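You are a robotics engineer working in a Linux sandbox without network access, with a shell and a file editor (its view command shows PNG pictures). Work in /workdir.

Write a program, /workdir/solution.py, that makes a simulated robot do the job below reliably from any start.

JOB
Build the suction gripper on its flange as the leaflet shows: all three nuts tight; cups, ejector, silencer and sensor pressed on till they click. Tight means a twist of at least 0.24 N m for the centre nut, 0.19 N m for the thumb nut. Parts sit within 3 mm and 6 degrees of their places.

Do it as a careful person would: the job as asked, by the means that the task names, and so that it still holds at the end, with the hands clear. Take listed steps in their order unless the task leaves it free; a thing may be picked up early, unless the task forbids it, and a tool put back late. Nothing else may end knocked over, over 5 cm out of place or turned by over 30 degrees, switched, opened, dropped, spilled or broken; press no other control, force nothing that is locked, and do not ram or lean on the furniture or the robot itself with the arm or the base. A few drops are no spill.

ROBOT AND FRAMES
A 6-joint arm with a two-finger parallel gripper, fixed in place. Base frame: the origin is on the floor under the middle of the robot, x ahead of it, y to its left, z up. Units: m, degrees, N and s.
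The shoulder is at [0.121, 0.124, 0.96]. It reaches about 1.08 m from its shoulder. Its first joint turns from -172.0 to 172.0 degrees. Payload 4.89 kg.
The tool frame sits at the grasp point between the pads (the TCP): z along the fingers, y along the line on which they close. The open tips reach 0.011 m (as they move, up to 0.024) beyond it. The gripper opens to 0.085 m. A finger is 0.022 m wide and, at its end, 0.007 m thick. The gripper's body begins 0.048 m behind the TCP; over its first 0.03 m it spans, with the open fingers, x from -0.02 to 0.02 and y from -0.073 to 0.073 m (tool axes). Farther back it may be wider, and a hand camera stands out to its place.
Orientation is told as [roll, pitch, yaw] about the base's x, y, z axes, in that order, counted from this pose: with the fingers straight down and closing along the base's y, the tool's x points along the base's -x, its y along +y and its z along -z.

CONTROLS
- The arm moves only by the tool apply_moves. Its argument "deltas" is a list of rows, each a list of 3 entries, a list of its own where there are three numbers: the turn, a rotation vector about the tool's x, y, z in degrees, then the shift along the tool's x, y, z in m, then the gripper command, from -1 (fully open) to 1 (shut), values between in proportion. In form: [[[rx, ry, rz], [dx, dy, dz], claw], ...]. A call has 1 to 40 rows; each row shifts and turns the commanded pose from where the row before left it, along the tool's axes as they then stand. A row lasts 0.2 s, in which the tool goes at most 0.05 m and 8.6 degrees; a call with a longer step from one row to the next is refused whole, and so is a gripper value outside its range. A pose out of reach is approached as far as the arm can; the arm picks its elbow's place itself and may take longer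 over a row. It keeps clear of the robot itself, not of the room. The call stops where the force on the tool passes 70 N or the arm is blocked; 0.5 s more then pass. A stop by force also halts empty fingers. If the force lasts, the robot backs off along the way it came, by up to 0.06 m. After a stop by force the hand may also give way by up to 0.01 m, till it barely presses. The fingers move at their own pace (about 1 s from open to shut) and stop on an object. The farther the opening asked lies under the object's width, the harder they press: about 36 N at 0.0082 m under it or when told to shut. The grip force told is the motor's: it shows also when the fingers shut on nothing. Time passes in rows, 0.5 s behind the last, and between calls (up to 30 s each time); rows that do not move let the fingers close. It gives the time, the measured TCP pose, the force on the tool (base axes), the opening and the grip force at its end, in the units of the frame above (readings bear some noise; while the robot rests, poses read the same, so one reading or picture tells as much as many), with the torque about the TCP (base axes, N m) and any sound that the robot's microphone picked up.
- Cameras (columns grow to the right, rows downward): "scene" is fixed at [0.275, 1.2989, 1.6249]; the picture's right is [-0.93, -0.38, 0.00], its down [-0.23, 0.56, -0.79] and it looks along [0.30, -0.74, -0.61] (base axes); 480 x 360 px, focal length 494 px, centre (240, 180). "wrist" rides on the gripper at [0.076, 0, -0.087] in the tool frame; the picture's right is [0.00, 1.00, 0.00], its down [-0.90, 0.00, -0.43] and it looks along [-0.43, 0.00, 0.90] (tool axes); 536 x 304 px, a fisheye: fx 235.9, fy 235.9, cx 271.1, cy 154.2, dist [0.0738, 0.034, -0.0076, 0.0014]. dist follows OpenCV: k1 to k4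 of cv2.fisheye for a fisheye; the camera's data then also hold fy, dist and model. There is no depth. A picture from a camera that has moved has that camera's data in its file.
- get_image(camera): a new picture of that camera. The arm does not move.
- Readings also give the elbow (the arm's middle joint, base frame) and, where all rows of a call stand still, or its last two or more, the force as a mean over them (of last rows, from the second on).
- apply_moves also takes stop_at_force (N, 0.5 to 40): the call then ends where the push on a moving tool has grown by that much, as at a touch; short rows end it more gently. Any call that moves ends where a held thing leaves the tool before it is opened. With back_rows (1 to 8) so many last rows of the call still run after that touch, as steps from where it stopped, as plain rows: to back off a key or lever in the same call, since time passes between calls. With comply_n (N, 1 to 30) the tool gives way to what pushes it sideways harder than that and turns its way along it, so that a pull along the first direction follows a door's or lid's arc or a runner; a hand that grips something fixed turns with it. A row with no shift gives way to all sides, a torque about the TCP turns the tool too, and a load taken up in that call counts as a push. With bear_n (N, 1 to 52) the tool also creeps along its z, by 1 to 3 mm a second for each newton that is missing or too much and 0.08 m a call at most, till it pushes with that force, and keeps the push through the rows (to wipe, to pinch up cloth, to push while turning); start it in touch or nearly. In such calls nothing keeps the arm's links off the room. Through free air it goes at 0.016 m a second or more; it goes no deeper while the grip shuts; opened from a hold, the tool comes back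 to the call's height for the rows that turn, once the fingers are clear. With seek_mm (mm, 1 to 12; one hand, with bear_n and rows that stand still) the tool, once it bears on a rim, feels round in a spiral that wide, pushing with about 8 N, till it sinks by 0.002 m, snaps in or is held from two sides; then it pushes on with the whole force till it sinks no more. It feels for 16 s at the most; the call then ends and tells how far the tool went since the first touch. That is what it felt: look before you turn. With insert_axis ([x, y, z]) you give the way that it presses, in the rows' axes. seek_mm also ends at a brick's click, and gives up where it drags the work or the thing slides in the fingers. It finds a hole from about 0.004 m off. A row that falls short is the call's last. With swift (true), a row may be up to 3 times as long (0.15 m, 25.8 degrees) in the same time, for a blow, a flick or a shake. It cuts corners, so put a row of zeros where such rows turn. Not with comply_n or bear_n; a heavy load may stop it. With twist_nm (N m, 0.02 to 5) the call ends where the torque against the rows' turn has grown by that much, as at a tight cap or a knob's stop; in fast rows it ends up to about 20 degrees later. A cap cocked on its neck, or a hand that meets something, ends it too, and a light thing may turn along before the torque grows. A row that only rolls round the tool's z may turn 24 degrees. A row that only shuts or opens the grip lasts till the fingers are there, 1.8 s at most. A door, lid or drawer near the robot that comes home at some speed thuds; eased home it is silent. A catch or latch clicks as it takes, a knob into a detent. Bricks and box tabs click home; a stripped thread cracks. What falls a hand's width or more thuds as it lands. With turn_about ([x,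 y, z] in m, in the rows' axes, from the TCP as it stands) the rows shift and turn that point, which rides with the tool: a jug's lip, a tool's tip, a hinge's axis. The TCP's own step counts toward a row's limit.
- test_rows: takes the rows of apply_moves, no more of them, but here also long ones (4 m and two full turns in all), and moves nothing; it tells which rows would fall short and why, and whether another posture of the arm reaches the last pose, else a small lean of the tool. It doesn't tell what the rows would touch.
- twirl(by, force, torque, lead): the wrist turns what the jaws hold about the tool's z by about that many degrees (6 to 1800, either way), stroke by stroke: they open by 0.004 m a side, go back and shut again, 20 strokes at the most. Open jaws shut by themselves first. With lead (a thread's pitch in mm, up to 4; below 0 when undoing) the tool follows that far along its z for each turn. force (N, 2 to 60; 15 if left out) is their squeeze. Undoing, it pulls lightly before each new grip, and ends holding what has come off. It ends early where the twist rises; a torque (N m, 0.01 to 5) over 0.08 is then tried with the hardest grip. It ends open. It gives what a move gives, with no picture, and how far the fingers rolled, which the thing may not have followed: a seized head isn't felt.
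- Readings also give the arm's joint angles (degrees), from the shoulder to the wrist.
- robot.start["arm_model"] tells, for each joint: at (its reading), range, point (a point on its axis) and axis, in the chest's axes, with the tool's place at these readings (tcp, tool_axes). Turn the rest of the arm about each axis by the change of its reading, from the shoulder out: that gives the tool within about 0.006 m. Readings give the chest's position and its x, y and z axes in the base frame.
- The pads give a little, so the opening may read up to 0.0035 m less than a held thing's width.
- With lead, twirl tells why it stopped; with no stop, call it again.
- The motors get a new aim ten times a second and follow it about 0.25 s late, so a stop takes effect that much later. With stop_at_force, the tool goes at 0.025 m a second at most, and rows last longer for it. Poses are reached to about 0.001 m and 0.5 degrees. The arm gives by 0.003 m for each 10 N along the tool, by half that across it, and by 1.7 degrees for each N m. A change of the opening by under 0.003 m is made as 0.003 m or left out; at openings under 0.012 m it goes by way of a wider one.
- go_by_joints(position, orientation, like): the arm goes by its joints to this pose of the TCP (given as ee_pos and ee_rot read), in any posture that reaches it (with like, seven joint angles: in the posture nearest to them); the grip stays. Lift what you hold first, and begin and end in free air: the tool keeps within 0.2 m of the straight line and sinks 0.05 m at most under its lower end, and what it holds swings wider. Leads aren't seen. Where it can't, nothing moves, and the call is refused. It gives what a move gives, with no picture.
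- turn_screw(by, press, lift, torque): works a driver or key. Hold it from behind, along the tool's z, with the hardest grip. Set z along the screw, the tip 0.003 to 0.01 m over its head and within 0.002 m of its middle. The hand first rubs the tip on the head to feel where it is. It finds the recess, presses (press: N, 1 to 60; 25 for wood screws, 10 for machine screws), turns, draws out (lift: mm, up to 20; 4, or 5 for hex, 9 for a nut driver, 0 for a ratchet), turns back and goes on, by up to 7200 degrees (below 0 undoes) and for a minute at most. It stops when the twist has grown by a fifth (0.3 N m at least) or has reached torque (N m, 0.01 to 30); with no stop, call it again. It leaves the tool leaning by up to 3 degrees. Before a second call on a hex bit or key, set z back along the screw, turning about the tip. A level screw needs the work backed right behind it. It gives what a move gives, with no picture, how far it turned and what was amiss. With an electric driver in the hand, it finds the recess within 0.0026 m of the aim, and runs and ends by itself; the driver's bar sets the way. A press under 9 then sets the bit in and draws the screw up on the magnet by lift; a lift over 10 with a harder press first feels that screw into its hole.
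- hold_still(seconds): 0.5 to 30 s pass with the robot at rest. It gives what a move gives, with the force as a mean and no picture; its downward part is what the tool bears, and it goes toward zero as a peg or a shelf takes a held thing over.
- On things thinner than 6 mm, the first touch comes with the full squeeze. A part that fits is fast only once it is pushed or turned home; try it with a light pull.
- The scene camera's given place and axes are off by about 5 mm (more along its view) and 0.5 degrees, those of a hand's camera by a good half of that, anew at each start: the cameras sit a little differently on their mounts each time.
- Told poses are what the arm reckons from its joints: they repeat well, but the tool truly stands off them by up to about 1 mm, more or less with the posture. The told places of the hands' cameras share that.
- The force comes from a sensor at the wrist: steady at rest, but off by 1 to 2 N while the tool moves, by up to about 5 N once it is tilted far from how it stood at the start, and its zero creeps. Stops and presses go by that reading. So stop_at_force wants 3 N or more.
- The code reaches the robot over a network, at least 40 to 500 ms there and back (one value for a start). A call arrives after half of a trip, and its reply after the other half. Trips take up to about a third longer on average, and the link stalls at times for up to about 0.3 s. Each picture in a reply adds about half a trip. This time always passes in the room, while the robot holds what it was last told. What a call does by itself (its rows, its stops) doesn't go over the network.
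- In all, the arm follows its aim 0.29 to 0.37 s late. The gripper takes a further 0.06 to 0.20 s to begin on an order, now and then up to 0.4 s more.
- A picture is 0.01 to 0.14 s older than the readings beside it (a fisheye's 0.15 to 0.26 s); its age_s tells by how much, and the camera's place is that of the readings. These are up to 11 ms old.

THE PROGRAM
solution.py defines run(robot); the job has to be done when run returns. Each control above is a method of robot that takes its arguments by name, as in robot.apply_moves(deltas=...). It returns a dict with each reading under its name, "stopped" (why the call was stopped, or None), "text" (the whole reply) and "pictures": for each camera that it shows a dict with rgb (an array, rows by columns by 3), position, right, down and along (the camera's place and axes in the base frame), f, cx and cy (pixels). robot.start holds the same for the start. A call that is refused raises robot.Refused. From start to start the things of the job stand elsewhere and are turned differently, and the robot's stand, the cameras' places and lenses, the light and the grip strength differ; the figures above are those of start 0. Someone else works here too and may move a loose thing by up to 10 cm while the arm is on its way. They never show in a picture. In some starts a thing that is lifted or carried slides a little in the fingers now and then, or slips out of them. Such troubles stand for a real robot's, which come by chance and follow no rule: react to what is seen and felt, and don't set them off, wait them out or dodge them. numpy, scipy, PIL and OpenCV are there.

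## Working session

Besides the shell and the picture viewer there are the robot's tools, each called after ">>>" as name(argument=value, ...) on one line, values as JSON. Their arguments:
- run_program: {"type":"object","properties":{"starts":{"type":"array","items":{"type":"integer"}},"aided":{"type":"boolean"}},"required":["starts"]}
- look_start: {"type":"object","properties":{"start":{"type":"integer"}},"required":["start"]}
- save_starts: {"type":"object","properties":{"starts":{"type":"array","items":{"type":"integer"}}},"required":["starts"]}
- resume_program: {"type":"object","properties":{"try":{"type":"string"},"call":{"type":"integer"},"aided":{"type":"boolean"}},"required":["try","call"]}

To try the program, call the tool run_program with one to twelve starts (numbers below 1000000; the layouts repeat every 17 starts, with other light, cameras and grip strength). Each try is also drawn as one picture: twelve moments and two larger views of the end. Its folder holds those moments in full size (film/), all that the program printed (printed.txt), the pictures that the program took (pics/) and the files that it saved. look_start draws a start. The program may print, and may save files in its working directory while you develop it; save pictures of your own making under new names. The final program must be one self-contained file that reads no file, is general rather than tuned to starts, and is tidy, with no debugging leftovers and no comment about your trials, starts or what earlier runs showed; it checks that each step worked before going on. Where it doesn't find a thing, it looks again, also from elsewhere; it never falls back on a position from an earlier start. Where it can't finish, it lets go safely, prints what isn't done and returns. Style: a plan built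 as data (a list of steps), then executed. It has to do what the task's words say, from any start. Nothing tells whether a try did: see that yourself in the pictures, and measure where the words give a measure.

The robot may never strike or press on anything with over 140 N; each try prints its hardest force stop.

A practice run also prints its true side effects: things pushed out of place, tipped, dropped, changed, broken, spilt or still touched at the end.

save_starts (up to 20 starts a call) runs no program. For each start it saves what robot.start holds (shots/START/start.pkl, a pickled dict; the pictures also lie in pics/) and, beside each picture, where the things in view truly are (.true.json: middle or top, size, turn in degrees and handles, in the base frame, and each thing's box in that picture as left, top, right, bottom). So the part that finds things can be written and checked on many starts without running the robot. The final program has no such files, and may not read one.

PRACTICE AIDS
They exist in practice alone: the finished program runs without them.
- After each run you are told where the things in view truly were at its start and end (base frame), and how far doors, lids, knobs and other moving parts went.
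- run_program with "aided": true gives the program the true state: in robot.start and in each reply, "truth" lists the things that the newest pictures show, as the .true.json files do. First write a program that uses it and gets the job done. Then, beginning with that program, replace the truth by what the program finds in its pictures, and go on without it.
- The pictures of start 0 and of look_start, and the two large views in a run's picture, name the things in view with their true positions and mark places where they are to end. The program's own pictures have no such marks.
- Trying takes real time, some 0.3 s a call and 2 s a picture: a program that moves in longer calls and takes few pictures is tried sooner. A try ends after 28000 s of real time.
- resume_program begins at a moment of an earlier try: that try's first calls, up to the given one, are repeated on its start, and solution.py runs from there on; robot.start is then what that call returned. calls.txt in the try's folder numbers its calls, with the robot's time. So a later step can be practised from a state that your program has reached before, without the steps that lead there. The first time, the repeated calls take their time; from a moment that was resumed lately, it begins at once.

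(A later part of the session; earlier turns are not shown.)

```bash
cd /workdir/dev; cat p1_shapes.py; cat c4.py c2.py c3.py mc.py f3.py
```

```text
"""Builds the suction gripper on its flange, step by step as the leaflet shows.

Lengths are in millimetres, angles in degrees and forces in newtons; they are
converted where the robot is spoken to. Places are in the robot's base frame.
"""
from collections import Counter
from dataclasses import dataclass, field, replace
from functools import cached_property, lru_cache
from itertools import product

import cv2
import numpy as np
from scipy import ndimage
from scipy.optimize import least_squares
from scipy.spatial import KDTree
from scipy.spatial.distance import cdist
from scipy.spatial.transform import Rotation

X, Y, Z = np.eye(3)
FINGERS_DOWN = np.diag([-1.0, 1.0, -1.0])


class Trouble(Exception):
    """An attempt went wrong; the step may be tried again."""


class GiveUp(Exception):
    """The job cannot be finished."""


# ---------------------------------------------------------------- geometry

def turn(axis, degrees=1.0):
    return Rotation.from_rotvec(np.asarray(axis, float) * degrees, degrees=True).as_matrix()


def unit(v):
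    return v / np.maximum(np.linalg.norm(v, axis=-1, keepdims=True), 1e-9)


def bearing(v):
    return float(np.degrees(np.arctan2(v[1], v[0])))


def wrap(degrees, period=360.0):
    return (degrees + period / 2) % period - period / 2


def apart(a, b):
    """Distance seen from above."""
    return np.linalg.norm((np.asarray(a) - b)[..., :2], axis=-1)


def spread(low, high, step, least=1):
    """Evenly spaced values strictly between two ends."""
    n = max(least, round((high - low) / step))
    return low + (np.arange(n) + 0.5) * (high - low) / n


def spokes(radius, step, least):
    a = spread(0, 2 * np.pi, step / max(radius, 0.1), least)
    return np.stack([np.cos(a), np.sin(a), 0 * a], 1)


def circle(centre, radius):
    out = spokes(radius, 2.5, 14)
    return centre + radius * out, np.cross(Z, out)


def segment(a, b):
    length = np.linalg.norm(b - a)
    s = spread(0.6, length - 0.6, 2.5 + length / 50)
    return a + np.outer(s, unit(b - a)), np.tile(unit(b - a), (len(s), 1))


def joined(pieces):
    return tuple(np.concatenate(column) for column in zip(*pieces))


# ------------------------------------------------------------------ shapes

class Round:
    """An upright cylinder or cone."""

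    def __init__(self, paint, z0, z1, r0, r1=None, x=0.0, y=0.0):
        self.paint, self.z0, self.z1, self.r0 = paint, z0, z1, r0
        self.r1 = r0 if r1 is None else r1
        self.axis = np.array([x, y, 0.0])
        self.hull = np.concatenate([circle(self.axis + z * Z, self.radius(z))[0] for z in (z0, z1)])

    def radius(self, z):
        return self.r0 + (self.r1 - self.r0) * (z - self.z0) / (self.z1 - self.z0)

    def depth(self, p):
        z = p[..., 2]
        return np.minimum(np.minimum(z - self.z0, self.z1 - z), self.radius(z) - apart(p, self.axis))

    def blocks(self, starts, ways):
        """Which of these rays pass through the solid."""
        middle = self.axis + (self.z0 + self.z1) / 2 * Z
        half = np.hypot(max(self.r0, self.r1), (self.z1 - self.z0) / 2)
        first = np.maximum(((middle - starts) * ways).sum(1) - half, 0)
        steps = first[:, None] + np.r_[0, np.arange(0.7, 2 * half, 1.2)]
        return (self.depth(starts[:, None] + steps[..., None] * ways[:, None]) > 0.03).any(1)

    def edges(self, eye):
        low, high = self.axis + self.z0 * Z, self.axis + self.z1 * Z
        out = [circle(low, self.r0), circle(high, self.r1)]
        ratio = self.radius(eye[2]) / apart(eye, self.axis)
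        if abs(ratio) < 1:
            for side in (-1, 1):
                way = turn(Z, bearing(eye - self.axis) + side * np.degrees(np.arccos(ratio))) @ X
                out.append(segment(low + self.r0 * way, high + self.r1 * way))
        return out

    def skin(self, step):
        out = []
        slope = (self.r1 - self.r0) / (self.z1 - self.z0)
        for z in spread(self.z0, self.z1, step):
            way = spokes(self.radius(z), step, 8)
            out.append((self.axis + z * Z + self.radius(z) * way, unit(way - slope * Z)))
        for z, full, up in ((self.z0, self.r0, -Z), (self.z1, self.r1, Z)):
            for r in spread(0, full, step):
                way = spokes(r, step, 3)
                out.append((self.axis + z * Z + r * way, np.tile(up, (len(way), 1))))
        return joined(out)


class Block:
    """A box along the axes of its part."""

    def __init__(self, paint, xs, ys, zs):
        self.paint = paint
        self.low, self.high = np.sort(np.array([xs, ys, zs], float), axis=1).T

    @cached_property
    def hull(self):
        return joined(self.edges(None))[0]

    def depth(self, p):
        return np.minimum(p - self.low, self.high - p).min(-1)

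    def blocks(self, starts, ways):
        """Which of these rays pass through the solid."""
        ends = (np.array([self.low + 0.03, self.high - 0.03])[:, None] - starts) / (ways + 1e-12)
        return ends.max(0).min(1) > np.maximum(ends.min(0).max(1), 0)

    def distance(self, p):
        beyond = np.maximum(self.low - p, p - self.high)
        return np.linalg.norm(np.maximum(beyond, 0), axis=-1) + np.minimum(beyond.max(-1), 0)

    def edges(self, eye):
        out = []
        for ends in product((False, True), repeat=3):
            corner = np.where(ends, self.high, self.low)
            for k in np.flatnonzero(~np.array(ends)):
                out.append(segment(corner, np.where(np.arange(3) == k, self.high, corner)))
        return out

    def skin(self, step):
        out = []
        for k, (level, sign) in product(range(3), ((self.low, -1), (self.high, 1))):
            ticks = [[level[k]] if j == k else spread(self.low[j], self.high[j], step) for j in range(3)]
            points = np.array(list(product(*ticks)))
            out.append((points, np.tile(sign * np.eye(3)[k], (len(points), 1))))
        return joined(out)


class Shape:
    """Solids, and holes (x, y, z, radius) in their faces; the origin is the middle of the foot."""

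    def __init__(self, solids, holes=(), step=3.0):
        self.solids, self.holes = solids, holes
        skins = [solid.skin(step) for solid in solids]
        points, normals = joined(skins)
        paints = np.concatenate([[s.paint] * len(p) for s, (p, _) in zip(solids, skins)])
        bare = self.depth(points + 0.5 * normals) < 0
        self.cloak = points[bare]
        for x, y, z, r in holes:
            bare &= np.linalg.norm(points - (x, y, z), axis=1) > r + 1
        self.points, self.normals, self.paints = points[bare], normals[bare], paints[bare]
        self.hull = np.concatenate([solid.hull for solid in solids])
        self.round = all(isinstance(solid, Round) for solid in solids)
        self.middle = (self.points.min(0) + self.points.max(0)) / 2
        self.radius = np.linalg.norm(self.points - self.middle, axis=1).max() + step / 2

    def depth(self, p):
        return np.max([solid.depth(p) for solid in self.solids], axis=0)

    def edges(self, eye):
        lines = [line for solid in self.solids for line in solid.edges(eye)]
        return joined(lines + [circle(np.array(hole[:3], float), hole[3]) for hole in self.holes])


SIDES = (-1, 1)
PIN_X, SOCKET_X, GROOVE_X, POST_Y = 22.0, 60.0, 105.0, 50.0
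NEST_TOP, BASE_TOP, BLOCK_TOP, STUD_TOP = 10.0, 14.0, 44.0, 74.0
BEAM_THICK, GROOVE_FLOOR, BEAM_STUD_TOP, NIPPLE_TOP = 16.0, 11.0, 34.0, 26.0
ARM_THICK, POST_TOP, EJECTOR_TOP = 12.0, 45.0, 34.0

SHAPES = {
    "flange": Shape(
        [Block("grey", (-55, 55), (-55, 55), (0, BASE_TOP)),
         Block("grey", (-33.8, 33.8), (-25.4, 25.4), (BASE_TOP, BLOCK_TOP)),
         Round("steel", BLOCK_TOP, STUD_TOP, 3.8)],
        [(42 * i, 42 * j, BASE_TOP, 4.3) for i, j in product(SIDES, SIDES)]
        + [(PIN_X * i, 0, BLOCK_TOP, 4.4) for i in SIDES], step=4.0),
    "nest": Shape(
        [Block("grey", *[(55.5 * i, 70 * i), (25 * j, 70 * j)][::order], (0, NEST_TOP))
         for i, j, order in product(SIDES, SIDES, SIDES)], step=4.0),
    "leaflet": Shape([Block("grey", (-212, 212), (0, 2), (0, 303))], step=10.0),
    "pin": Shape([Round("steel", 0.4, 27.5, 3.75)], step=2.0),
    "beam": Shape(
        [Block("orange", (-93.3, 93.3), (-18, 18), (0, BEAM_THICK))]
        + [Block("orange", (93.3 * i, 116.7 * i), (-18, 18), (0, GROOVE_FLOOR)) for i in SIDES]
        + [Block("orange", (116.7 * i, 125 * i), (-18, 18), (0, BEAM_THICK)) for i in SIDES]
        + [Round("steel", GROOVE_FLOOR, BEAM_STUD_TOP - 0.5, 2.9, x=GROOVE_X * i) for i in SIDES]
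        + [Round("brass", BEAM_THICK, NIPPLE_TOP - 0.5, 4.0, x=SOCKET_X)],
        [(0, 0, BEAM_THICK, 4.55), (-SOCKET_X, 0, BEAM_THICK, 5.2)]
        + [(PIN_X * i, 0, BEAM_THICK, 4.25) for i in SIDES], step=4.0),
    "centre nut": Shape([Round("black", 0, 7, 9), Round("black", 7, 22, 18.1)], [(0, 0, z, 4.35) for z in (0, 22)]),
    "cross arm": Shape(
        [Block("metal", (-11, 11), (-61.5, 61.5), (0, ARM_THICK))]
        + [Round("brass", ARM_THICK, POST_TOP - 0.5, 3.4, y=POST_Y * i) for i in SIDES],
        [(0, 0, ARM_THICK, 3.65)]),
    "thumb nut": Shape([Round("metal", 0, 4, 7), Round("metal", 4, 16, 12.5)], [(0, 0, z, 3.2) for z in (0, 16)]),
    "sleeve": Shape([Round("metal", 0, 23.6, 8)], [(0, 0, z, 3.65) for z in (0, 23.6)]),
    "cup": Shape([Round("blue", 0, 11.5, 9.3), Round("blue", 11.5, 16.5, 9.3, 11.8),
                  Round("blue", 18, 25, 9, 14.85)]),
    "sensor": Shape([Round("steel", 0, 12, 4.9), Round("steel", 12, 38, 7.9), Round("yellow", 38, 49.7, 7.9)]),
    "ejector": Shape([Block("green", (-16, 16), (-13.8, 13.8), (0, 25.7)), Round("brass", 25.7, EJECTOR_TOP, 8.8)],
                     [(0, 0, EJECTOR_TOP, 5.1)]),
    "silencer": Shape([Round("brown", 0, 7, 4.4), Round("brown", 7, 24.6, 9, 6.8)]),
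}


@dataclass(eq=False)
class Thing:
    """A shape at a place."""
    kind: str
    origin: np.ndarray
    axes: np.ndarray = field(default_factory=lambda: np.eye(3))

    @property
    def shape(self):
        return SHAPES[self.kind]

    @property
    def middle(self):
        return self.world(self.shape.middle)

    @property
    def yaw(self):
        return bearing(self.axes[:, 0])

    @property
    def tilt(self):
        return round(np.degrees(np.arccos(np.clip(self.axes[2, 2], -1, 1))))

    @property
    def next_tilt(self):
        """What one turn of the hand can bring the tilt down to."""
        return 90 if self.tilt > 120 else 0

    @property
    def upright(self):
        return self.tilt < 25

    @property
    def points(self):
        return self.world(self.shape.points)

    @property
    def floor(self):
        return self.world(self.shape.hull)[:, 2].min()

    def world(self, p):
        return np.asarray(p, float) @ self.axes.T + self.origin

    def local(self, p):
        return (p - self.origin) @ self.axes

    def moved(self, shift, spin=(0, 0, 0), pivot=None):
        rotation = turn(spin)
        pivot = self.middle if pivot is None else pivot
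        return replace(self, origin=pivot + rotation @ (self.origin - pivot) + shift, axes=rotation @ self.axes)

    def seen_from(self, frame):
        return replace(self, origin=frame.local(self.origin), axes=frame.axes.T @ self.axes)

    def carried_by(self, frame):
        return replace(self, origin=frame.world(self.origin), axes=frame.axes @ self.axes)

    def hides(self, points, eye):
        """Which of the points lie in or behind this thing, seen from the eye."""
        rays = unit(eye - points)
        along = ((self.middle - points) * rays).sum(1)
        aside = np.linalg.norm(points + along[:, None] * rays - self.middle, axis=1)
        near = (aside < self.shape.radius) & (along > -self.shape.radius)
        hidden = np.zeros(len(points), bool)
        if near.any():
            starts, ways = self.local(points[near] + 0.5 * rays[near]), rays[near] @ self.axes
            hidden[near] = np.any([solid.blocks(starts, ways) for solid in self.shape.solids], axis=0)
        return hidden


# -------------------------------------------------------------- the gripper

FULL_OPENING = 85.0
CAMERA_AT = np.array([76.0, 0.0, -87.0])


def tip_reach(opening):
    """How far the finger tips stand beyond the TCP; they swing on a parallel linkage."""
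    return float(np.sqrt(57.1 ** 2 - (opening / 2 - 4.9) ** 2) - 32.8)


@lru_cache
def finger_blocks(opening):
    """Both fingers with their links, in the tool frame."""
    half, tip = opening / 2, tip_reach(opening)
    pieces = ((11, 7, 0), (11, 12, 8), (20, 17, 32), (14, 33, 39), (20, max(31, 58 - half), 62))
    return [Block("black", (-x, x), (side * half, side * (half + out)), (-70, tip - back))
            for side, (x, out, back) in product(SIDES, pieces)]


def pad_sweeps(width, opening):
    """The space that the pads pass through as they close on a part, in the tool frame."""
    return [Block("black", (-11, 11), (side * (width / 2 - 1.5), side * opening / 2), (-10, tip_reach(width) - 2.5))
            for side in SIDES]


FINGER_SWEEP = [Block("black", (-20, 20), (-76, 76), (-70, -21)), Block("black", (-20, 20), (-60, 60), (-70, -8)),
                Block("black", (-11, 11), (-55, 55), (-70, 12)), Block("black", (-11, 11), (-36, 36), (-70, 24))]
PALM = Block("black", (-20, 20), (-25, 25), (-100, -49))
HAND_BLOCKS = [Block("black", (-20, 20), (-64, 64), (-100, -48)),
               Block("black", (-57, 40), (-45, 45), (-290, -70)),
               Block("black", (40, 104), (-18, 18), (-125, -76))]


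@dataclass(frozen=True, eq=False)
class Pose:
    """The TCP's place, the way the camera faces (yaw) and how far the fingers lean that way."""
    at: np.ndarray
    yaw: float
    lean: float = 0.0

    @cached_property
    def axes(self):
        return turn(Z, self.yaw) @ turn(Y, -self.lean) @ FINGERS_DOWN

    @staticmethod
    def of(at, axes, near_yaw=0.0):
        yaw = near_yaw + wrap(bearing(axes[:, 1]) - 90 - near_yaw)
        return Pose(at, yaw, bearing((-axes[2, 2], axes[:, 2] @ turn(Z, yaw) @ X)))

    def shifted(self, by):
        return replace(self, at=self.at + by)

    def world(self, p):
        return np.asarray(p, float) @ self.axes.T + self.at

    def local(self, p):
        return (p - self.at) @ self.axes

    def is_like(self, other):
        return np.linalg.norm(self.at - other.at) < 8 and abs(self.axes - other.axes).max() < 0.3

    def toward(self, goal, share):
        return Pose(self.at + share * (goal.at - self.at), self.yaw + share * (goal.yaw - self.yaw),
                    self.lean + share * (goal.lean - self.lean))

    def steps_to(self, goal, step):
        """Poses on the straight way to the goal, no farther apart than one row may go."""
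        angle = np.hypot(goal.yaw - self.yaw, goal.lean - self.lean)
        n = int(np.ceil(max(np.linalg.norm(goal.at - self.at) / step, angle / 7.5, 0.5)))
        return [self.toward(goal, share) for share in np.arange(1, n + 1) / n]


class Reach:
    """Closed-form kinematics of the arm, with the link lengths read from its model."""

    def __init__(self, start):
        model = start["arm_model"]
        points = 1e3 * (np.array(model["point"]) + start["chest position"])
        side = np.array(model["axis"][1])
        flat = points - np.outer((points - points[0]) @ side, side)
        self.base = points[0]
        self.offsets = (points - points[0]) @ side
        self.upper, self.fore = (np.linalg.norm(flat[a] - flat[b]) for a, b in ((3, 1), (4, 3)))
        to_tcp = 1e3 * (np.array(model["tcp"]) - model["point"][5])
        self.wrist, self.hand = abs(to_tcp @ model["axis"][5]), abs(to_tcp @ model["axis"][6])

    def posture(self, pose, spare=12.0):
        """The last joint's angle and the corners of the arm from the elbow on; None without some reach to spare."""
        tool = pose.axes
        top = pose.at - self.hand * tool[:, 2]
        radius = apart(top, self.base)
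        if radius < self.offsets[6] + 90:
            return None
        first = bearing(top - self.base) - np.degrees(np.arcsin(self.offsets[6] / radius))
        ahead, side, _ = turn(Z, first).T
        outward = unit(np.cross(tool[:, 2], side))
        knuckle = top - self.wrist * outward
        r, h = (knuckle - self.base) @ ahead, knuckle[2] - self.base[2]
        span = np.hypot(r, h)
        if not 190 < span < self.upper + self.fore - spare:
            return None
        rise = np.arctan2(h, r) + np.arccos((span ** 2 + self.upper ** 2 - self.fore ** 2) / (2 * span * self.upper))
        elbow = self.base + self.upper * (np.cos(rise) * ahead + np.sin(rise) * Z) + self.offsets[3] * side
        last = bearing((-outward @ tool[:, 0], outward @ tool[:, 1]))
        last += 360 * round((first - pose.yaw - last) / 360)
        if abs(last) > 172 - spare:
            return None
        return last, np.array([elbow, knuckle + (self.offsets[4] - self.offsets[5]) * side, knuckle, top])

    def facing(self, point):
        """The yaw at which the last joint is mid-range over this point."""
        return bearing(point - self.base) - np.degrees(np.arcsin(min(1, self.offsets[6] / apart(point, self.base))))

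    def unwound(self, pose):
        """The same pose with its yaw on the turn that the last joint can make."""
        middle = self.facing(pose.at)
        return replace(pose, yaw=middle + wrap(pose.yaw - middle))
from hh import *
import pickle
out=pickle.load(open('/workdir/tmp/cases.pkl','rb'))
for run in ['021_start51','021_start52','021_start57']:
    st=int(run.split('start')[1]); H=hunts(run); i=len(H)-1
    kind,c,hx,hy,pairs,close,loose,fixed,lv=H[i]
    h=Hunt(kind,pairs,fixed,loose,lv); ps=h.find(ground_grid(c,fixed[0].axes,min(hx,200),min(hy,200),3.5),3.5); p=h.examine(ps[0],close) or ps[0]
    raw=lambda t:(t.kind,t.origin,t.axes)
    out[run]=(st,raw(p),[raw(t) for t in loose],[raw(t) for t in fixed],looks(run)[-1][4],lv)
    ims=[draw(v,[p]+fixed[2:],[],k=1,mask=False,label=run) for v in close]
    sheet(ims,3,f'/workdir/tmp/{st}.png')
    del H
pickle.dump(out,open('/workdir/tmp/cases.pkl','wb'))
cv2.imwrite('/workdir/tmp/a.png',np.vstack([cv2.imread(f'/workdir/tmp/{s}.png') for s in (51,52,57)]))
from dbg import *
def case(a):
    st,p,loose,fixed,cl,lv=pickle.load(open('/workdir/tmp/cases.pkl','rb'))[a]
    p=Thing(*p); room=Room(Reach(load(st%17))); room.level=lv; room.fixed=[Thing(*t) for t in fixed]; room.loose=[Thing(*t) for t in loose]+[p]; room.clutter=cl
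    return room,p
if __name__=='__main__':
  for a in sys.argv[1:]:
    room,p=case(a); F=room.flange
    print(a,F.local(p.middle).round(),(F.axes.T@p.axes[:,2]).round(2),room.covered(p))
    pts=room.obstacles(p); bare=room.obstacles(p,from_above=False)
    for tilt in {0,p.tilt}:
        L=[]
        for pose,grip,cost,sw in room.swings(p,tilt):
            g=room.gaps(pose,finger_blocks(round(grip.width+7)),pts); g2=room.gaps(pose,finger_blocks(round(grip.width+7)),bare)
            own=least_gap(finger_blocks(round(grip.width+7)),pose.local(p.points))
            L.append((round(cost+room.crowding(pose,grip.width+7,pts)) if g and room.crowding(pose,grip.width+7,pts)<1e9 else 999,round(pose.yaw-F.yaw),round(pose.lean),grip.centre,g and np.round(g),g2 and np.round(g2),round(own,1)))
        for l in sorted(L,key=lambda l:l[0])[:6]: print('  ',tilt,l)
    w=room.relaying(p); print(w and (w[1].grip.centre,round(w[1].cost),w[1].pose.lean,w[2].lean))
from c2 import *
for a in sys.argv[1:]:
    room,p=case(a); F=room.flange
    t=time.time(); w=room.relaying(p); print(a,w and (w[1].grip.centre,round(w[1].cost),w[1].pose.lean,w[2].lean),time.time()-t)
    t=time.time(); S=room.shove(p)
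    if S: e,s,en=S; print('  ',F.local(s.world((0,0,24))).round(),F.local(en.world((0,0,24))).round(),round(s.yaw-F.yaw),s.lean)
    print(time.time()-t, room.neighbours(p,70))
from c2 import *
import multiprocessing as mp
def one(i):
    rng=np.random.default_rng(i)
    room,p=case('021_start57'); F=room.flange
    room.loose=[]; room.clutter=room.clutter[apart(room.clutter,F.origin)>200]
    kind=rng.choice(['sleeve','sleeve','cup','cup','thumb nut','ejector','silencer','sensor'])
    rests=[np.eye(3)]+SORTS[kind].fallen
    while True:
        ax=turn(Z,rng.uniform(0,360))@rests[rng.integers(len(rests))]
        at=F.world((rng.choice([-1,1])*rng.uniform(70,135),rng.uniform(-75,75),0))
        p=resting(kind,ax,room.level).moved(at*(1,1,0))
        if not any(overlap(p,o) for o in room.fixed): break
    room.loose=[p]
    t=time.time(); w=room.relaying(p); s=None if w else (1 if room.shove(p) else 999)
    return i,str(kind),p.tilt,F.local(p.middle)[:2].round(),w and round(w[1].cost),s and round(s,0),round(time.time()-t)
if __name__=='__main__':
    with mp.Pool(2) as P: R=P.map(one,range(int(sys.argv[1])),1)
    for r in R: print(*r)
    print('relay',sum(r[4] is not None for r in R),'shove',[sum(r[5] is not None and r[5]<c for r in R) for c in (60,70,80,90,100)],'of',len(R))


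def run(robot):
    import pickle
    best = None
    for name in ("021_start52", "021_start57"):
        f = open(f"/workdir/runs/{name}/calls.txt").read().split("\n")
        t = [float(l.split()[1]) for l in f if l.strip() and l.split()[0].isdigit()][-1]
        if best is None or abs(t - robot.start["time_s"]) < best[0]:
            best = abs(t - robot.start["time_s"]), name
    name = best[1]; st = int(name[9:])
    first = pickle.load(open(f"/workdir/shots/{st % 17}/start.pkl", "rb"))
    for k in ("arm_model", "chest position"):
        robot.start.setdefault(k, first[k])
    f = open(f"/workdir/runs/{name}/kept.pkl", "rb"); L = []
    while True:
        try: L.append(pickle.load(f))
        except EOFError: break
    t0 = next(float(l.split()[0]) for l in open(f"/workdir/runs/{name}/log.txt") if " flange <" in l)
    fitter = Fitter(robot, PLAN); room, hand, scout = fitter.room, fitter.hand, fitter.scout
    t, p, m, at, yaw, lean, op, (loose, fixed), room.clutter, room.level = L[-1]
    hand.mount[:] = m
    scout.first_views = [View(l[1], hand.mount, Pose(*l[3:6]), l[6]) for l in L if l[0] <= t0 + 0.6]
    room.loose, room.fixed = [Thing(*x) for x in loose], [Thing(*x) for x in fixed]
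    fitter.built = {"flange": room.flange, **{s.title: x for s, x in zip(PLAN, room.fixed[3:])}}
    seats = {"flange": room.flange}
    for s in PLAN: seats[s.title] = s.seat_on(seats)
    room.to_come = [seats[s.title] for s in PLAN]
    todo = [s for s in PLAN if s.title not in fitter.built]
    scout.wanted = Counter(s.kind for s in todo)
    room.lost = [Thing(todo[0].kind, {52: np.array([645., 402, 760]), 57: np.array([600., 242, 760])}[st])]
    del L
    try:
        fitter.carry_out(todo[0])
        print("done")
    except GiveUp as e:
        print(e)
    fitter.leave()
```

```bash
cd /workdir/dev; cat p6_job.py
```

```text
# ----------------------------------------------------------------- the plan

@dataclass(frozen=True)
class Step:
    """One part goes onto the part of an earlier step; its seat is told in that part's frame."""
    title: str
    kind: str
    onto: str
    seat: tuple
    entry: float            # the height over its seat at which it first meets its mate
    finish: str = "lower"   # or "screw", "press"
    torque: float = 0.0     # the least twist that counts as tight, N m
    pitch: float = 0.0

    def seat_on(self, built):
        return Thing(self.kind, built[self.onto].world(self.seat), built[self.onto].axes)


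ENDS = {"left": -1, "right": 1}
CORNERS = [(end, side, sign) for end in ENDS for side, sign in (("far", 1), ("near", -1))]
PIN_DEPTH, SLEEVE_HEIGHT, SENSOR_DEPTH, SILENCER_DEPTH = 14.0, 24.0, 12.0, 7.0

PLAN = [
    *[Step(f"{end} pin", "pin", "flange", (PIN_X * sign, 0, BLOCK_TOP - PIN_DEPTH), PIN_DEPTH)
      for end, sign in ENDS.items()],
    Step("beam", "beam", "flange", (0, 0, BLOCK_TOP), STUD_TOP - BLOCK_TOP),
    Step("centre nut", "centre nut", "beam", (0, 0, BEAM_THICK), STUD_TOP - BLOCK_TOP - BEAM_THICK,
         "screw", torque=0.24, pitch=1.25),
    *[Step(f"{end} cross arm", "cross arm", "beam", (GROOVE_X * sign, 0, GROOVE_FLOOR), BEAM_STUD_TOP - GROOVE_FLOOR)
      for end, sign in ENDS.items()],
    *[Step(f"{end} thumb nut", "thumb nut", f"{end} cross arm", (0, 0, ARM_THICK),
           BEAM_STUD_TOP - GROOVE_FLOOR - ARM_THICK, "screw", torque=0.19, pitch=1.0) for end in ENDS],
    *[Step(f"{side} {end} sleeve", "sleeve", f"{end} cross arm", (0, POST_Y * sign, ARM_THICK), POST_TOP - ARM_THICK)
      for end, side, sign in CORNERS],
    *[Step(f"{side} {end} cup", "cup", f"{side} {end} sleeve", (0, 0, SLEEVE_HEIGHT),
           POST_TOP - ARM_THICK - SLEEVE_HEIGHT, "press") for end, side, _ in CORNERS],
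    Step("sensor", "sensor", "beam", (-SOCKET_X, 0, BEAM_THICK - SENSOR_DEPTH), SENSOR_DEPTH, "press"),
    Step("ejector", "ejector", "beam", (SOCKET_X, 0, BEAM_THICK), NIPPLE_TOP - BEAM_THICK, "press"),
    Step("silencer", "silencer", "ejector", (0, 0, EJECTOR_TOP - SILENCER_DEPTH), SILENCER_DEPTH, "press"),
]


# ------------------------------------------------------------------ looking

class Scout:
    """Finds the flange and the parts, and keeps the room up to date."""

    def __init__(self, hand, wanted):
        self.hand, self.room, self.wanted = hand, hand.room, wanted
        self.first_views, self.examined = [], None

    def flange_hints(self):
        """Likely places of the flange: by the scene camera first, then by looking round with the hand's."""
        reach, height = self.room.reach, (self.room.level + 20) * Z
        yield from flange_guesses(self.hand.overview(), ground_grid(400 * X + height, np.eye(3), 800, 1200, 5), 5)[:3]
        for way in (0, 35, -35, 70, -70):
            spot = reach.base * (1, 1, 0) + turn(Z, way) @ X * 600 + height
            view = self.hand.look(spot, 430, reach.facing(spot))
            yield from flange_guesses(view, ground_grid(spot, np.eye(3), 400, 400, 5), 5)[:1]

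    def find_flange(self):
        """The flange, and the view that shows it."""
        room = self.room
        for hint in self.flange_hints():
            view = self.hand.look(hint, 240, room.reach.facing(hint), slant=20)
            closer = flange_guesses(view, ground_grid(hint, np.eye(3), 150, 150, 3), 3)
            flange = Thing("flange", np.r_[(closer[0] if len(closer) else hint)[:2], room.level])
            flange = align(flange, [view], [], 18, 1.5, np.arange(0, 180, 4))
            flange = self.facing_away(refine(flange, [view], [], ON_BENCH + slides((Z, 5))), [view])
            if support(flange, [view]) > PLAUSIBLE:
                return flange, view
        raise GiveUp("the flange was not found")

    def facing_away(self, flange, views):
        """Of the flange's quarter turns that have its y pointing away from the robot, the one that fits best."""
        quarters = (flange.moved(0, angle * Z) for angle in range(0, 360, 90))
        away = [quarter for quarter in quarters if quarter.axes[:, 1] @ (flange.origin - self.room.reach.base) > 0]
        return max((refine(quarter, views, [], ON_BENCH) for quarter in away), key=lambda fit: edge_support(fit, views))

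    def feel_level(self, flange):
        """The bench's height, by a touch on the flange's stud."""
        hand = self.hand
        over = self.room.reach.unwound(Pose(flange.world((0, 0, STUD_TOP + tip_reach(0) + 16)), flange.yaw + 90))
        hand.set_opening(0)
        hand.travel(over)
        felt = hand.move(over.shifted(-32 * Z), step=2, stop_at_force=4)
        level = hand.at[2] - tip_reach(0) - STUD_TOP
        hand.move(over.shifted(60 * Z))
        if not felt:
            raise Trouble("the flange's stud was not felt")
        return level

    def survey(self, shift=0):
        """Two rows of pictures over the part of the bench round the flange."""
        flange = self.room.flange
        return [self.hand.look(flange.world((side * (x + shift), y + shift / 2, 0)), 290, flange.yaw + 90,
                               slant=20, lean=5)
                for side, y in ((1, -110), (-1, 140)) for x in range(-400, 401 - shift, 200)]

    def work_area(self):
        return self.room.flange.world((0, 60, 0)), 540, 340

    def get_bearings(self):
        """Finds the flange, calibrates the hand's camera on it and takes stock of the bench."""
        hand, room = self.hand, self.room
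        flange, first = self.find_flange()
        views = [first] + [hand.look(flange.world((0, 0, 40)), 170, flange.yaw + way, slant=15) for way in (0, 180, 90)]
        flange = self.facing_away(calibrate(flange, views, hand.mount), views)
        room.level = flange.origin[2] = self.feel_level(flange)
        room.fixed = [calibrate(flange, views, hand.mount)]
        wide = self.survey()
        flange = refine(room.flange, views + wide, [], ON_BENCH, (4, 3, 2, 2, 1.5, 1.5), mount=hand.mount)
        room.fixed = [flange, replace(flange, kind="nest")]
        room.fixed.append(Search(wide, room.fixed, flange.axes, *self.work_area()).leaflet())
        self.take_stock(wide, *self.work_area(), lying=True)
        self.first_views = [view.afresh() for view in views + wide]

    def take_stock(self, views, centre, half_x, half_y, lying=False, least=PLAUSIBLE):
        """Brings what is known of a patch of the bench up to date; new parts are taken to stand, unless lying."""
        room, axes, doubtful = self.room, self.room.flange.axes, []

        def within(points):
            return (abs((points - centre) @ axes[:, :2]) < (half_x, half_y)).all(-1)

        for part in [part for part in room.loose if within(part.middle)]:
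            others = around(room.things, part)
            near = [view for view in showing(views, part.middle, things=others)
                    if view.unhidden(part.points, others).mean() > 0.5]
            if near:
                score, fit = max((settled(alike, near, others) for alike in SORTS[part.kind].look_alikes(part)),
                                 key=lambda fit: fit[0])
                part.origin, part.axes = fit.origin, fit.axes
                if score < PLAUSIBLE:
                    room.loose.remove(part)
                    doubtful.append((score, part))
        search = Search(views, room.things + room.phantoms, axes, centre, half_x, half_y)
        for kind in SORTS:
            room.loose += search.find(kind, self.missing(kind), [np.eye(3)], least)
        for kind in SORTS if lying else ():
            room.loose += search.find(kind, self.missing(kind), SORTS[kind].fallen, least)
        for score, part in doubtful:
            if self.missing(part.kind) and score > FAINT and not any(overlap(part, other) for other in room.loose):
                room.loose.append(part)
                search.blank([part])
            elif self.missing(part.kind):
                room.lose(part)
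        room.clutter = np.concatenate([room.clutter[~within(room.clutter)], search.clutter()])

    def missing(self, kind):
        return self.wanted[kind] - sum(part.kind == kind for part in self.room.loose)

    def search_round(self, place):
        flange = self.room.flange
        views = [self.hand.look(place + flange.axes @ (side * 70, -20, 0), 290, flange.yaw + 90, slant=12)
                 for side in SIDES]
        self.take_stock(views, place, 220, 180)

    def hunt(self, kind, centre, half_x, half_y, most):
        """Repeats some of the first pictures, and looks for a part of this kind in what has changed since."""
        hand, room = self.hand, self.room
        points = room.obstacles()
        clear = [view for view in self.first_views if min(room.gaps(view.tool, FINGER_SWEEP, points) or [0]) > WAY_GAP]
        nearest = sorted(clear, key=lambda view: np.linalg.norm(view.eye - centre)
                         + 200 * ~view.shows(view.project(centre[None]))[0])[:most]
        pairs = [(view.afresh(), hand.look_from(view.tool)) for view in clear if view in nearest]
        hunt = Hunt(kind, pairs, room.fixed, room.loose, room.level)
        for rough in hunt.find(ground_grid(centre, room.flange.axes, half_x, half_y, 3.5), 3.5):
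            views = [hand.look(rough.middle, 165 + 0.5 * rough.shape.radius, room.flange.yaw + way, lean=8,
                               past=room.fixed) for way in (0, 90, 180)]
            self.examined = hunt.examine(rough, views)
            if self.examined:
                room.loose.append(self.examined)
                room.clutter = room.clutter[apart(room.clutter, rough.middle) > rough.shape.radius + 15]
                return

    def searches(self, kind):
        """Looks ever more widely; yields after each search."""
        room = self.room
        for part in [part for part in room.lost if part.kind == kind][::-1]:
            place = np.r_[part.middle[:2], room.level]
            if room.stands(part):
                yield self.search_round(place)
            yield self.hunt(kind, place, 200, 200, most=7)
        yield self.take_stock(self.survey(100), *self.work_area())
        yield self.hunt(kind, *self.work_area(), most=len(self.first_views))
        yield self.take_stock(self.survey(), *self.work_area(), lying=True, least=POSSIBLE)

    def search_for(self, kind):
        """Searches till no part of this kind is missing, or till there is nowhere left to look."""
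        if self.missing(kind):
            any(not self.missing(kind) for _ in self.searches(kind))
        self.room.lost = [part for part in self.room.lost if part.kind != kind]

    def confirm(self, part):
        """The part as it is seen from close by, after a miss from another side; None if it is no longer there."""
        room = self.room
        grasp, misses = room.straight_grasp(part), min(room.misses(part), 2)
        view = self.hand.look(part.middle, 165 + 0.4 * part.shape.radius + 40 * misses,
                              (grasp or self.hand).pose.yaw + 100 * misses, past=room.fixed)
        self.take_stock([view], np.r_[part.middle[:2], room.level], *[70 + part.shape.radius] * 2)
        return next((seen for seen in room.loose if seen.kind == part.kind and apart(seen.middle, part.middle) < 12),
                    None)

    def sight(self, kind):
        """The loose part of this kind that is most in the way, just seen from close by."""
        room = self.room
        for _ in range(6):
            self.examined = None
            self.search_for(kind)
            if self.missing(kind) == self.wanted[kind]:
                raise GiveUp(f"no {kind} was found")
            part = self.examined or self.confirm(min((part for part in room.loose if part.kind == kind),
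                                                     key=lambda part: apart(part.middle, room.flange.origin)))
            if part:
                return part
        raise Trouble(f"the {kind} is never where it was last seen")

    def measure(self, part):
        """Corrects, in place, a mounted part that has some play; tells whether it was seen there."""
        view = self.hand.look(part.middle, 140 + 0.6 * part.shape.radius, part.yaw + 90 * (part.kind == "beam"))
        others = around(self.room.things, part)
        fit = refine(part, [view], others, slides((X, 2), (Y, 2)) + spins((Z, 2)), (5, 3, 2, 1.5))
        if part.kind == "beam":
            fit = right_way_round(fit, [view], others)
        seen = edge_support(fit, [view], others) > 0.45
        if seen:
            part.origin, part.axes = fit.origin, fit.axes
        return seen


# ------------------------------------------------------------------ the work

ATTEMPTS = 14
CARRIERS = ("beam", "cross arm")
SEATED = 2.2            # the most that a part's top may stand off its due height
ASTRAY = 7.0            # how far beside its seat a part may be when it finds a hole
TORQUE_MARGIN = 1.5


class Fitter:
    """Carries out the steps."""

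    def __init__(self, robot, plan):
        self.plan = plan
        self.room = Room(Reach(robot.start))
        self.hand = Hand(robot, self.room)
        self.scout = Scout(self.hand, Counter(step.kind for step in plan))
        self.built = {}
        self.tight = False

    def persist(self, title, action):
        """Repeats the action till it tells of success, and clears the hand after each trouble."""
        troubled = False
        for _ in range(ATTEMPTS):
            try:
                if troubled:
                    self.hand.recover()
                troubled = False
                if action():
                    return
            except Trouble as trouble:
                print(f"{title}: {trouble}")
                troubled = True
        raise GiveUp(f"all attempts at the {title} failed")

    def prepare(self):
        self.scout.get_bearings()
        self.built["flange"] = self.room.flange
        seats = dict(self.built)
        for step in self.plan:
            seats[step.title] = step.seat_on(seats)
        self.room.to_come = [seats[step.title] for step in self.plan]
        return True

    def carry_out(self, step):
        seat, vacant = step.seat_on(self.built), True

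        def attempt():
            nonlocal vacant
            if vacant:
                self.make_room(step)
                self.fetch(step.kind)
                vacant = False
                self.put_on(step, seat)
            vacant = not self.verify(step, seat)
            return not vacant

        self.persist(step.title, attempt)
        self.built[step.title] = seat
        self.scout.wanted[step.kind] -= 1
        if step.finish == "screw":
            self.persist(step.title, lambda: self.scout.measure(self.built[step.onto]) or True)

    def leave(self):
        """Ends with the hand empty, open and well above the work."""
        for _ in range(2):
            try:
                self.hand.recover()
                self.hand.ask_opening(FULL_OPENING)
                self.hand.move(self.hand.pose.shifted(60 * Z))
                return
            except Trouble as trouble:
                print(f"leaving: {trouble}")

    # Getting a part

    def relay(self, part, dearest=TOO_COSTLY):
        """Moves the part to where it is handier; tells whether there was a way to."""
        way = part and self.room.relaying(part)
        if not way or way[1].cost > dearest:
            return False
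        self.hand.take(*way[:2])
        self.hand.set_down(way[2])
        return True

    def make_handier(self, part):
        """Moves the part or, where the fingers have little room, a neighbour; tells whether one was moved."""
        neighbours = self.room.neighbours(part, 25)[:2]
        return (self.relay(part, SNUG) or any(self.relay(self.scout.confirm(other), SNUG) for other in neighbours)
                or self.relay(part))

    def dislodge(self, part):
        """Clears the way to a part that cannot be taken, or pushes it out of its corner; then it is found anew."""
        shove = self.room.shove(part)
        if not shove and any(self.relay(self.scout.confirm(other)) for other in self.room.neighbours(part, 70)):
            return
        try:
            if not shove:
                raise Trouble(f"there is no way to take the {part.kind}")
            self.hand.shove(*shove)
        finally:
            self.room.lose(part)

    def make_room(self, step):
        """Finds what was lost, and moves out the parts that would be hard to take under the beam or a cross arm."""
        room = self.room
        for kind in {part.kind for part in room.lost} - {step.kind}:
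            self.scout.search_for(kind)
        for part in list(room.loose) if step.kind in CARRIERS else ():
            last = max(i for i, later in enumerate(self.plan) if later.kind == part.kind)
            by_then = room.to_come[self.plan.index(step):last]
            if part in room.loose and any(seat.kind in CARRIERS for seat in around(by_then, part, 40)):
                now, then = room.straight_grasp(part), room.straight_grasp(part, by_then)
                if not then or then.cost > max(7, now.cost + 1):
                    self.relay(self.scout.confirm(part))

    def fetch(self, kind):
        """Ends holding a part of this kind upright, in the grip to mount it with."""
        for moves in range(6):
            part = self.scout.sight(kind)
            grasp = self.room.stands(part) and self.room.straight_grasp(part)
            if grasp and grasp.cost < 14 + 15 * moves or not self.make_handier(part):
                if grasp:
                    self.hand.take(part, grasp)
                    return
                self.dislodge(part)
        raise Trouble(f"the {kind} could not be set down for a good grip")

    # Mounting it

    def put_on(self, step, seat):
        hand, room = self.hand, self.room
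        self.tight, hand.heard = False, ""
        hand.grasp = replace(hand.grasp, opening=hand.grasp.grip.width + 10)
        period = 90 if seat.shape.round else SORTS[step.kind].period
        options = room.placings(hand.load, seat, hand.grasp.opening, period, room.obstacles())
        if not options:
            raise Trouble("there is no room for the hand at the seat")
        over = options[0][1].shifted((step.entry + 10) * Z)
        hand.travel(hand.hover(over.shifted(-17 * Z)))
        hand.move(over, step=15)
        self.lower(step, seat)
        self.finish(step, seat)

    def finish(self, step, seat):
        """Presses or screws the load home, and lets go of it."""
        if step.finish == "press" and not self.hand.clicked:
            self.hand.rest(8, bear_n=28)
        if step.finish == "screw":
            self.tighten(step)
        self.room.fixed.append(seat)
        self.hand.let_go()

    def lower(self, step, seat):
        """Lowers the load onto its mate, and feels for the hole where it stops short."""
        hand = self.hand
        enough = {"lower": 1.5, "screw": step.entry - 3, "press": step.entry - 4}[step.finish]

        def gap():
            return hand.held.origin[2] - seat.origin[2]

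        hand.move(hand.aim.shifted(-(gap() + 2) * Z), step=2.5, stop_at_force=6)
        for _ in range(3):
            before = gap()
            if before < enough or hand.clicked:
                break
            hand.rest(3, bear_n=12, seek_mm=5)
            if apart(hand.held.origin, seat.origin) > ASTRAY:
                raise Trouble(f"the {step.kind} does not find its seat")
            if gap() > before - 1 and not seat.shape.round:
                hand.roll([0.7] * 3 + [-0.7] * 6 + [0.7] * 3, bear_n=8)
        if gap() > step.entry - 2.5 and not hand.clicked:
            raise Trouble(f"the {step.kind} does not go on")
        if gap() < (SEATED if step.finish == "screw" else -SEATED) and not hand.clicked:
            raise Trouble(f"the {step.kind} went past its seat")

    def tighten(self, step):
        """Spins the nut down; the jaws let go of it between strokes."""
        self.hand.load = None
        for _ in range(5):
            stopped = self.hand.call("twirl", by=1800, torque=TORQUE_MARGIN * step.torque, lead=step.pitch)
            if stopped:
                self.tight = "rose to the torque" in stopped and "crack" not in self.hand.heard
                return

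    # Checking it

    def feel(self, step, seat, push=0):
        """Sets the finger tips on the part, and tells how high it stood over its seat; None if it is not there."""
        hand, room, sort = self.hand, self.room, SORTS[step.kind]
        grasp = room.straight_grasp(seat)
        if not grasp:
            raise Trouble("there is no room for the hand at the seat")
        top = replace(grasp.pose, at=seat.world((0, 0, sort.top + tip_reach(sort.straddle))))
        hand.ask_opening(sort.straddle)
        hand.travel(hand.hover(top.shifted(max(0, step.entry - 15) * Z)))
        hand.await_fingers()
        felt = hand.touch(top)
        height = hand.at[2] - top.at[2]
        if felt and push:
            hand.rest(10, bear_n=push)
        hand.rise()
        return height if felt and height > -SEATED else None

    def home(self, step, height):
        return height < SEATED and {"lower": True, "screw": self.tight, "press": self.hand.clicked}[step.finish]

    def drive_home(self, step, seat, height):
        """Finishes a part that is on its mate but not home."""
        if step.finish != "screw":
            self.feel(step, seat, push=32 if step.finish == "press" else 10)
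        elif not self.tight:
            nut = seat.moved(height * Z)
            self.room.fixed.remove(seat)
            self.hand.grip(nut, self.room.straight_grasp(nut))
            self.finish(step, seat)

    def verify(self, step, seat):
        """Whether the part sits home and fast. If not, the seat is left vacant for another attempt."""
        room = self.room
        room.fixed = [thing for thing in room.fixed if thing is not seat] + [seat]
        height = self.feel(step, seat)
        if height is not None and height < step.entry - 2 and not self.home(step, height):
            self.drive_home(step, seat, height)
            height = self.feel(step, seat)
        if height is not None and self.home(step, height):
            if step.kind not in CARRIERS or self.scout.measure(seat):
                return True
            height = None
        room.fixed.remove(seat)
        if height is not None and height < step.entry - 2:
            room.loose.append(seat.moved(height * Z))
            if step.finish == "screw":
                self.undo(step, room.loose[-1])
        elif self.scout.missing(step.kind) and not any(part.kind == step.kind for part in room.lost):
            room.lose(seat)
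        return False

    def undo(self, step, nut):
        """Takes off a nut that has caught its thread badly, and puts it back on the bench."""
        hand = self.hand
        hand.grip(nut, self.room.straight_grasp(nut))
        load, hand.load = hand.load, None
        for _ in range(4):
            if hand.call("twirl", by=-1800, torque=2 * TORQUE_MARGIN * step.torque, lead=-step.pitch):
                break
        hand.set_opening(0)
        hand.load = load
        hand.recover()


def run(robot):
    fitter = Fitter(robot, PLAN)
    try:
        fitter.persist("survey of the bench", fitter.prepare)
        for step in PLAN:
            fitter.carry_out(step)
        print("The gripper is built.")
    except Exception as reason:
        print(f"Stopped ({type(reason).__name__}): {reason}.")
        print("Not done:", ", ".join(step.title for step in PLAN if step.title not in fitter.built))
    fitter.leave()
```

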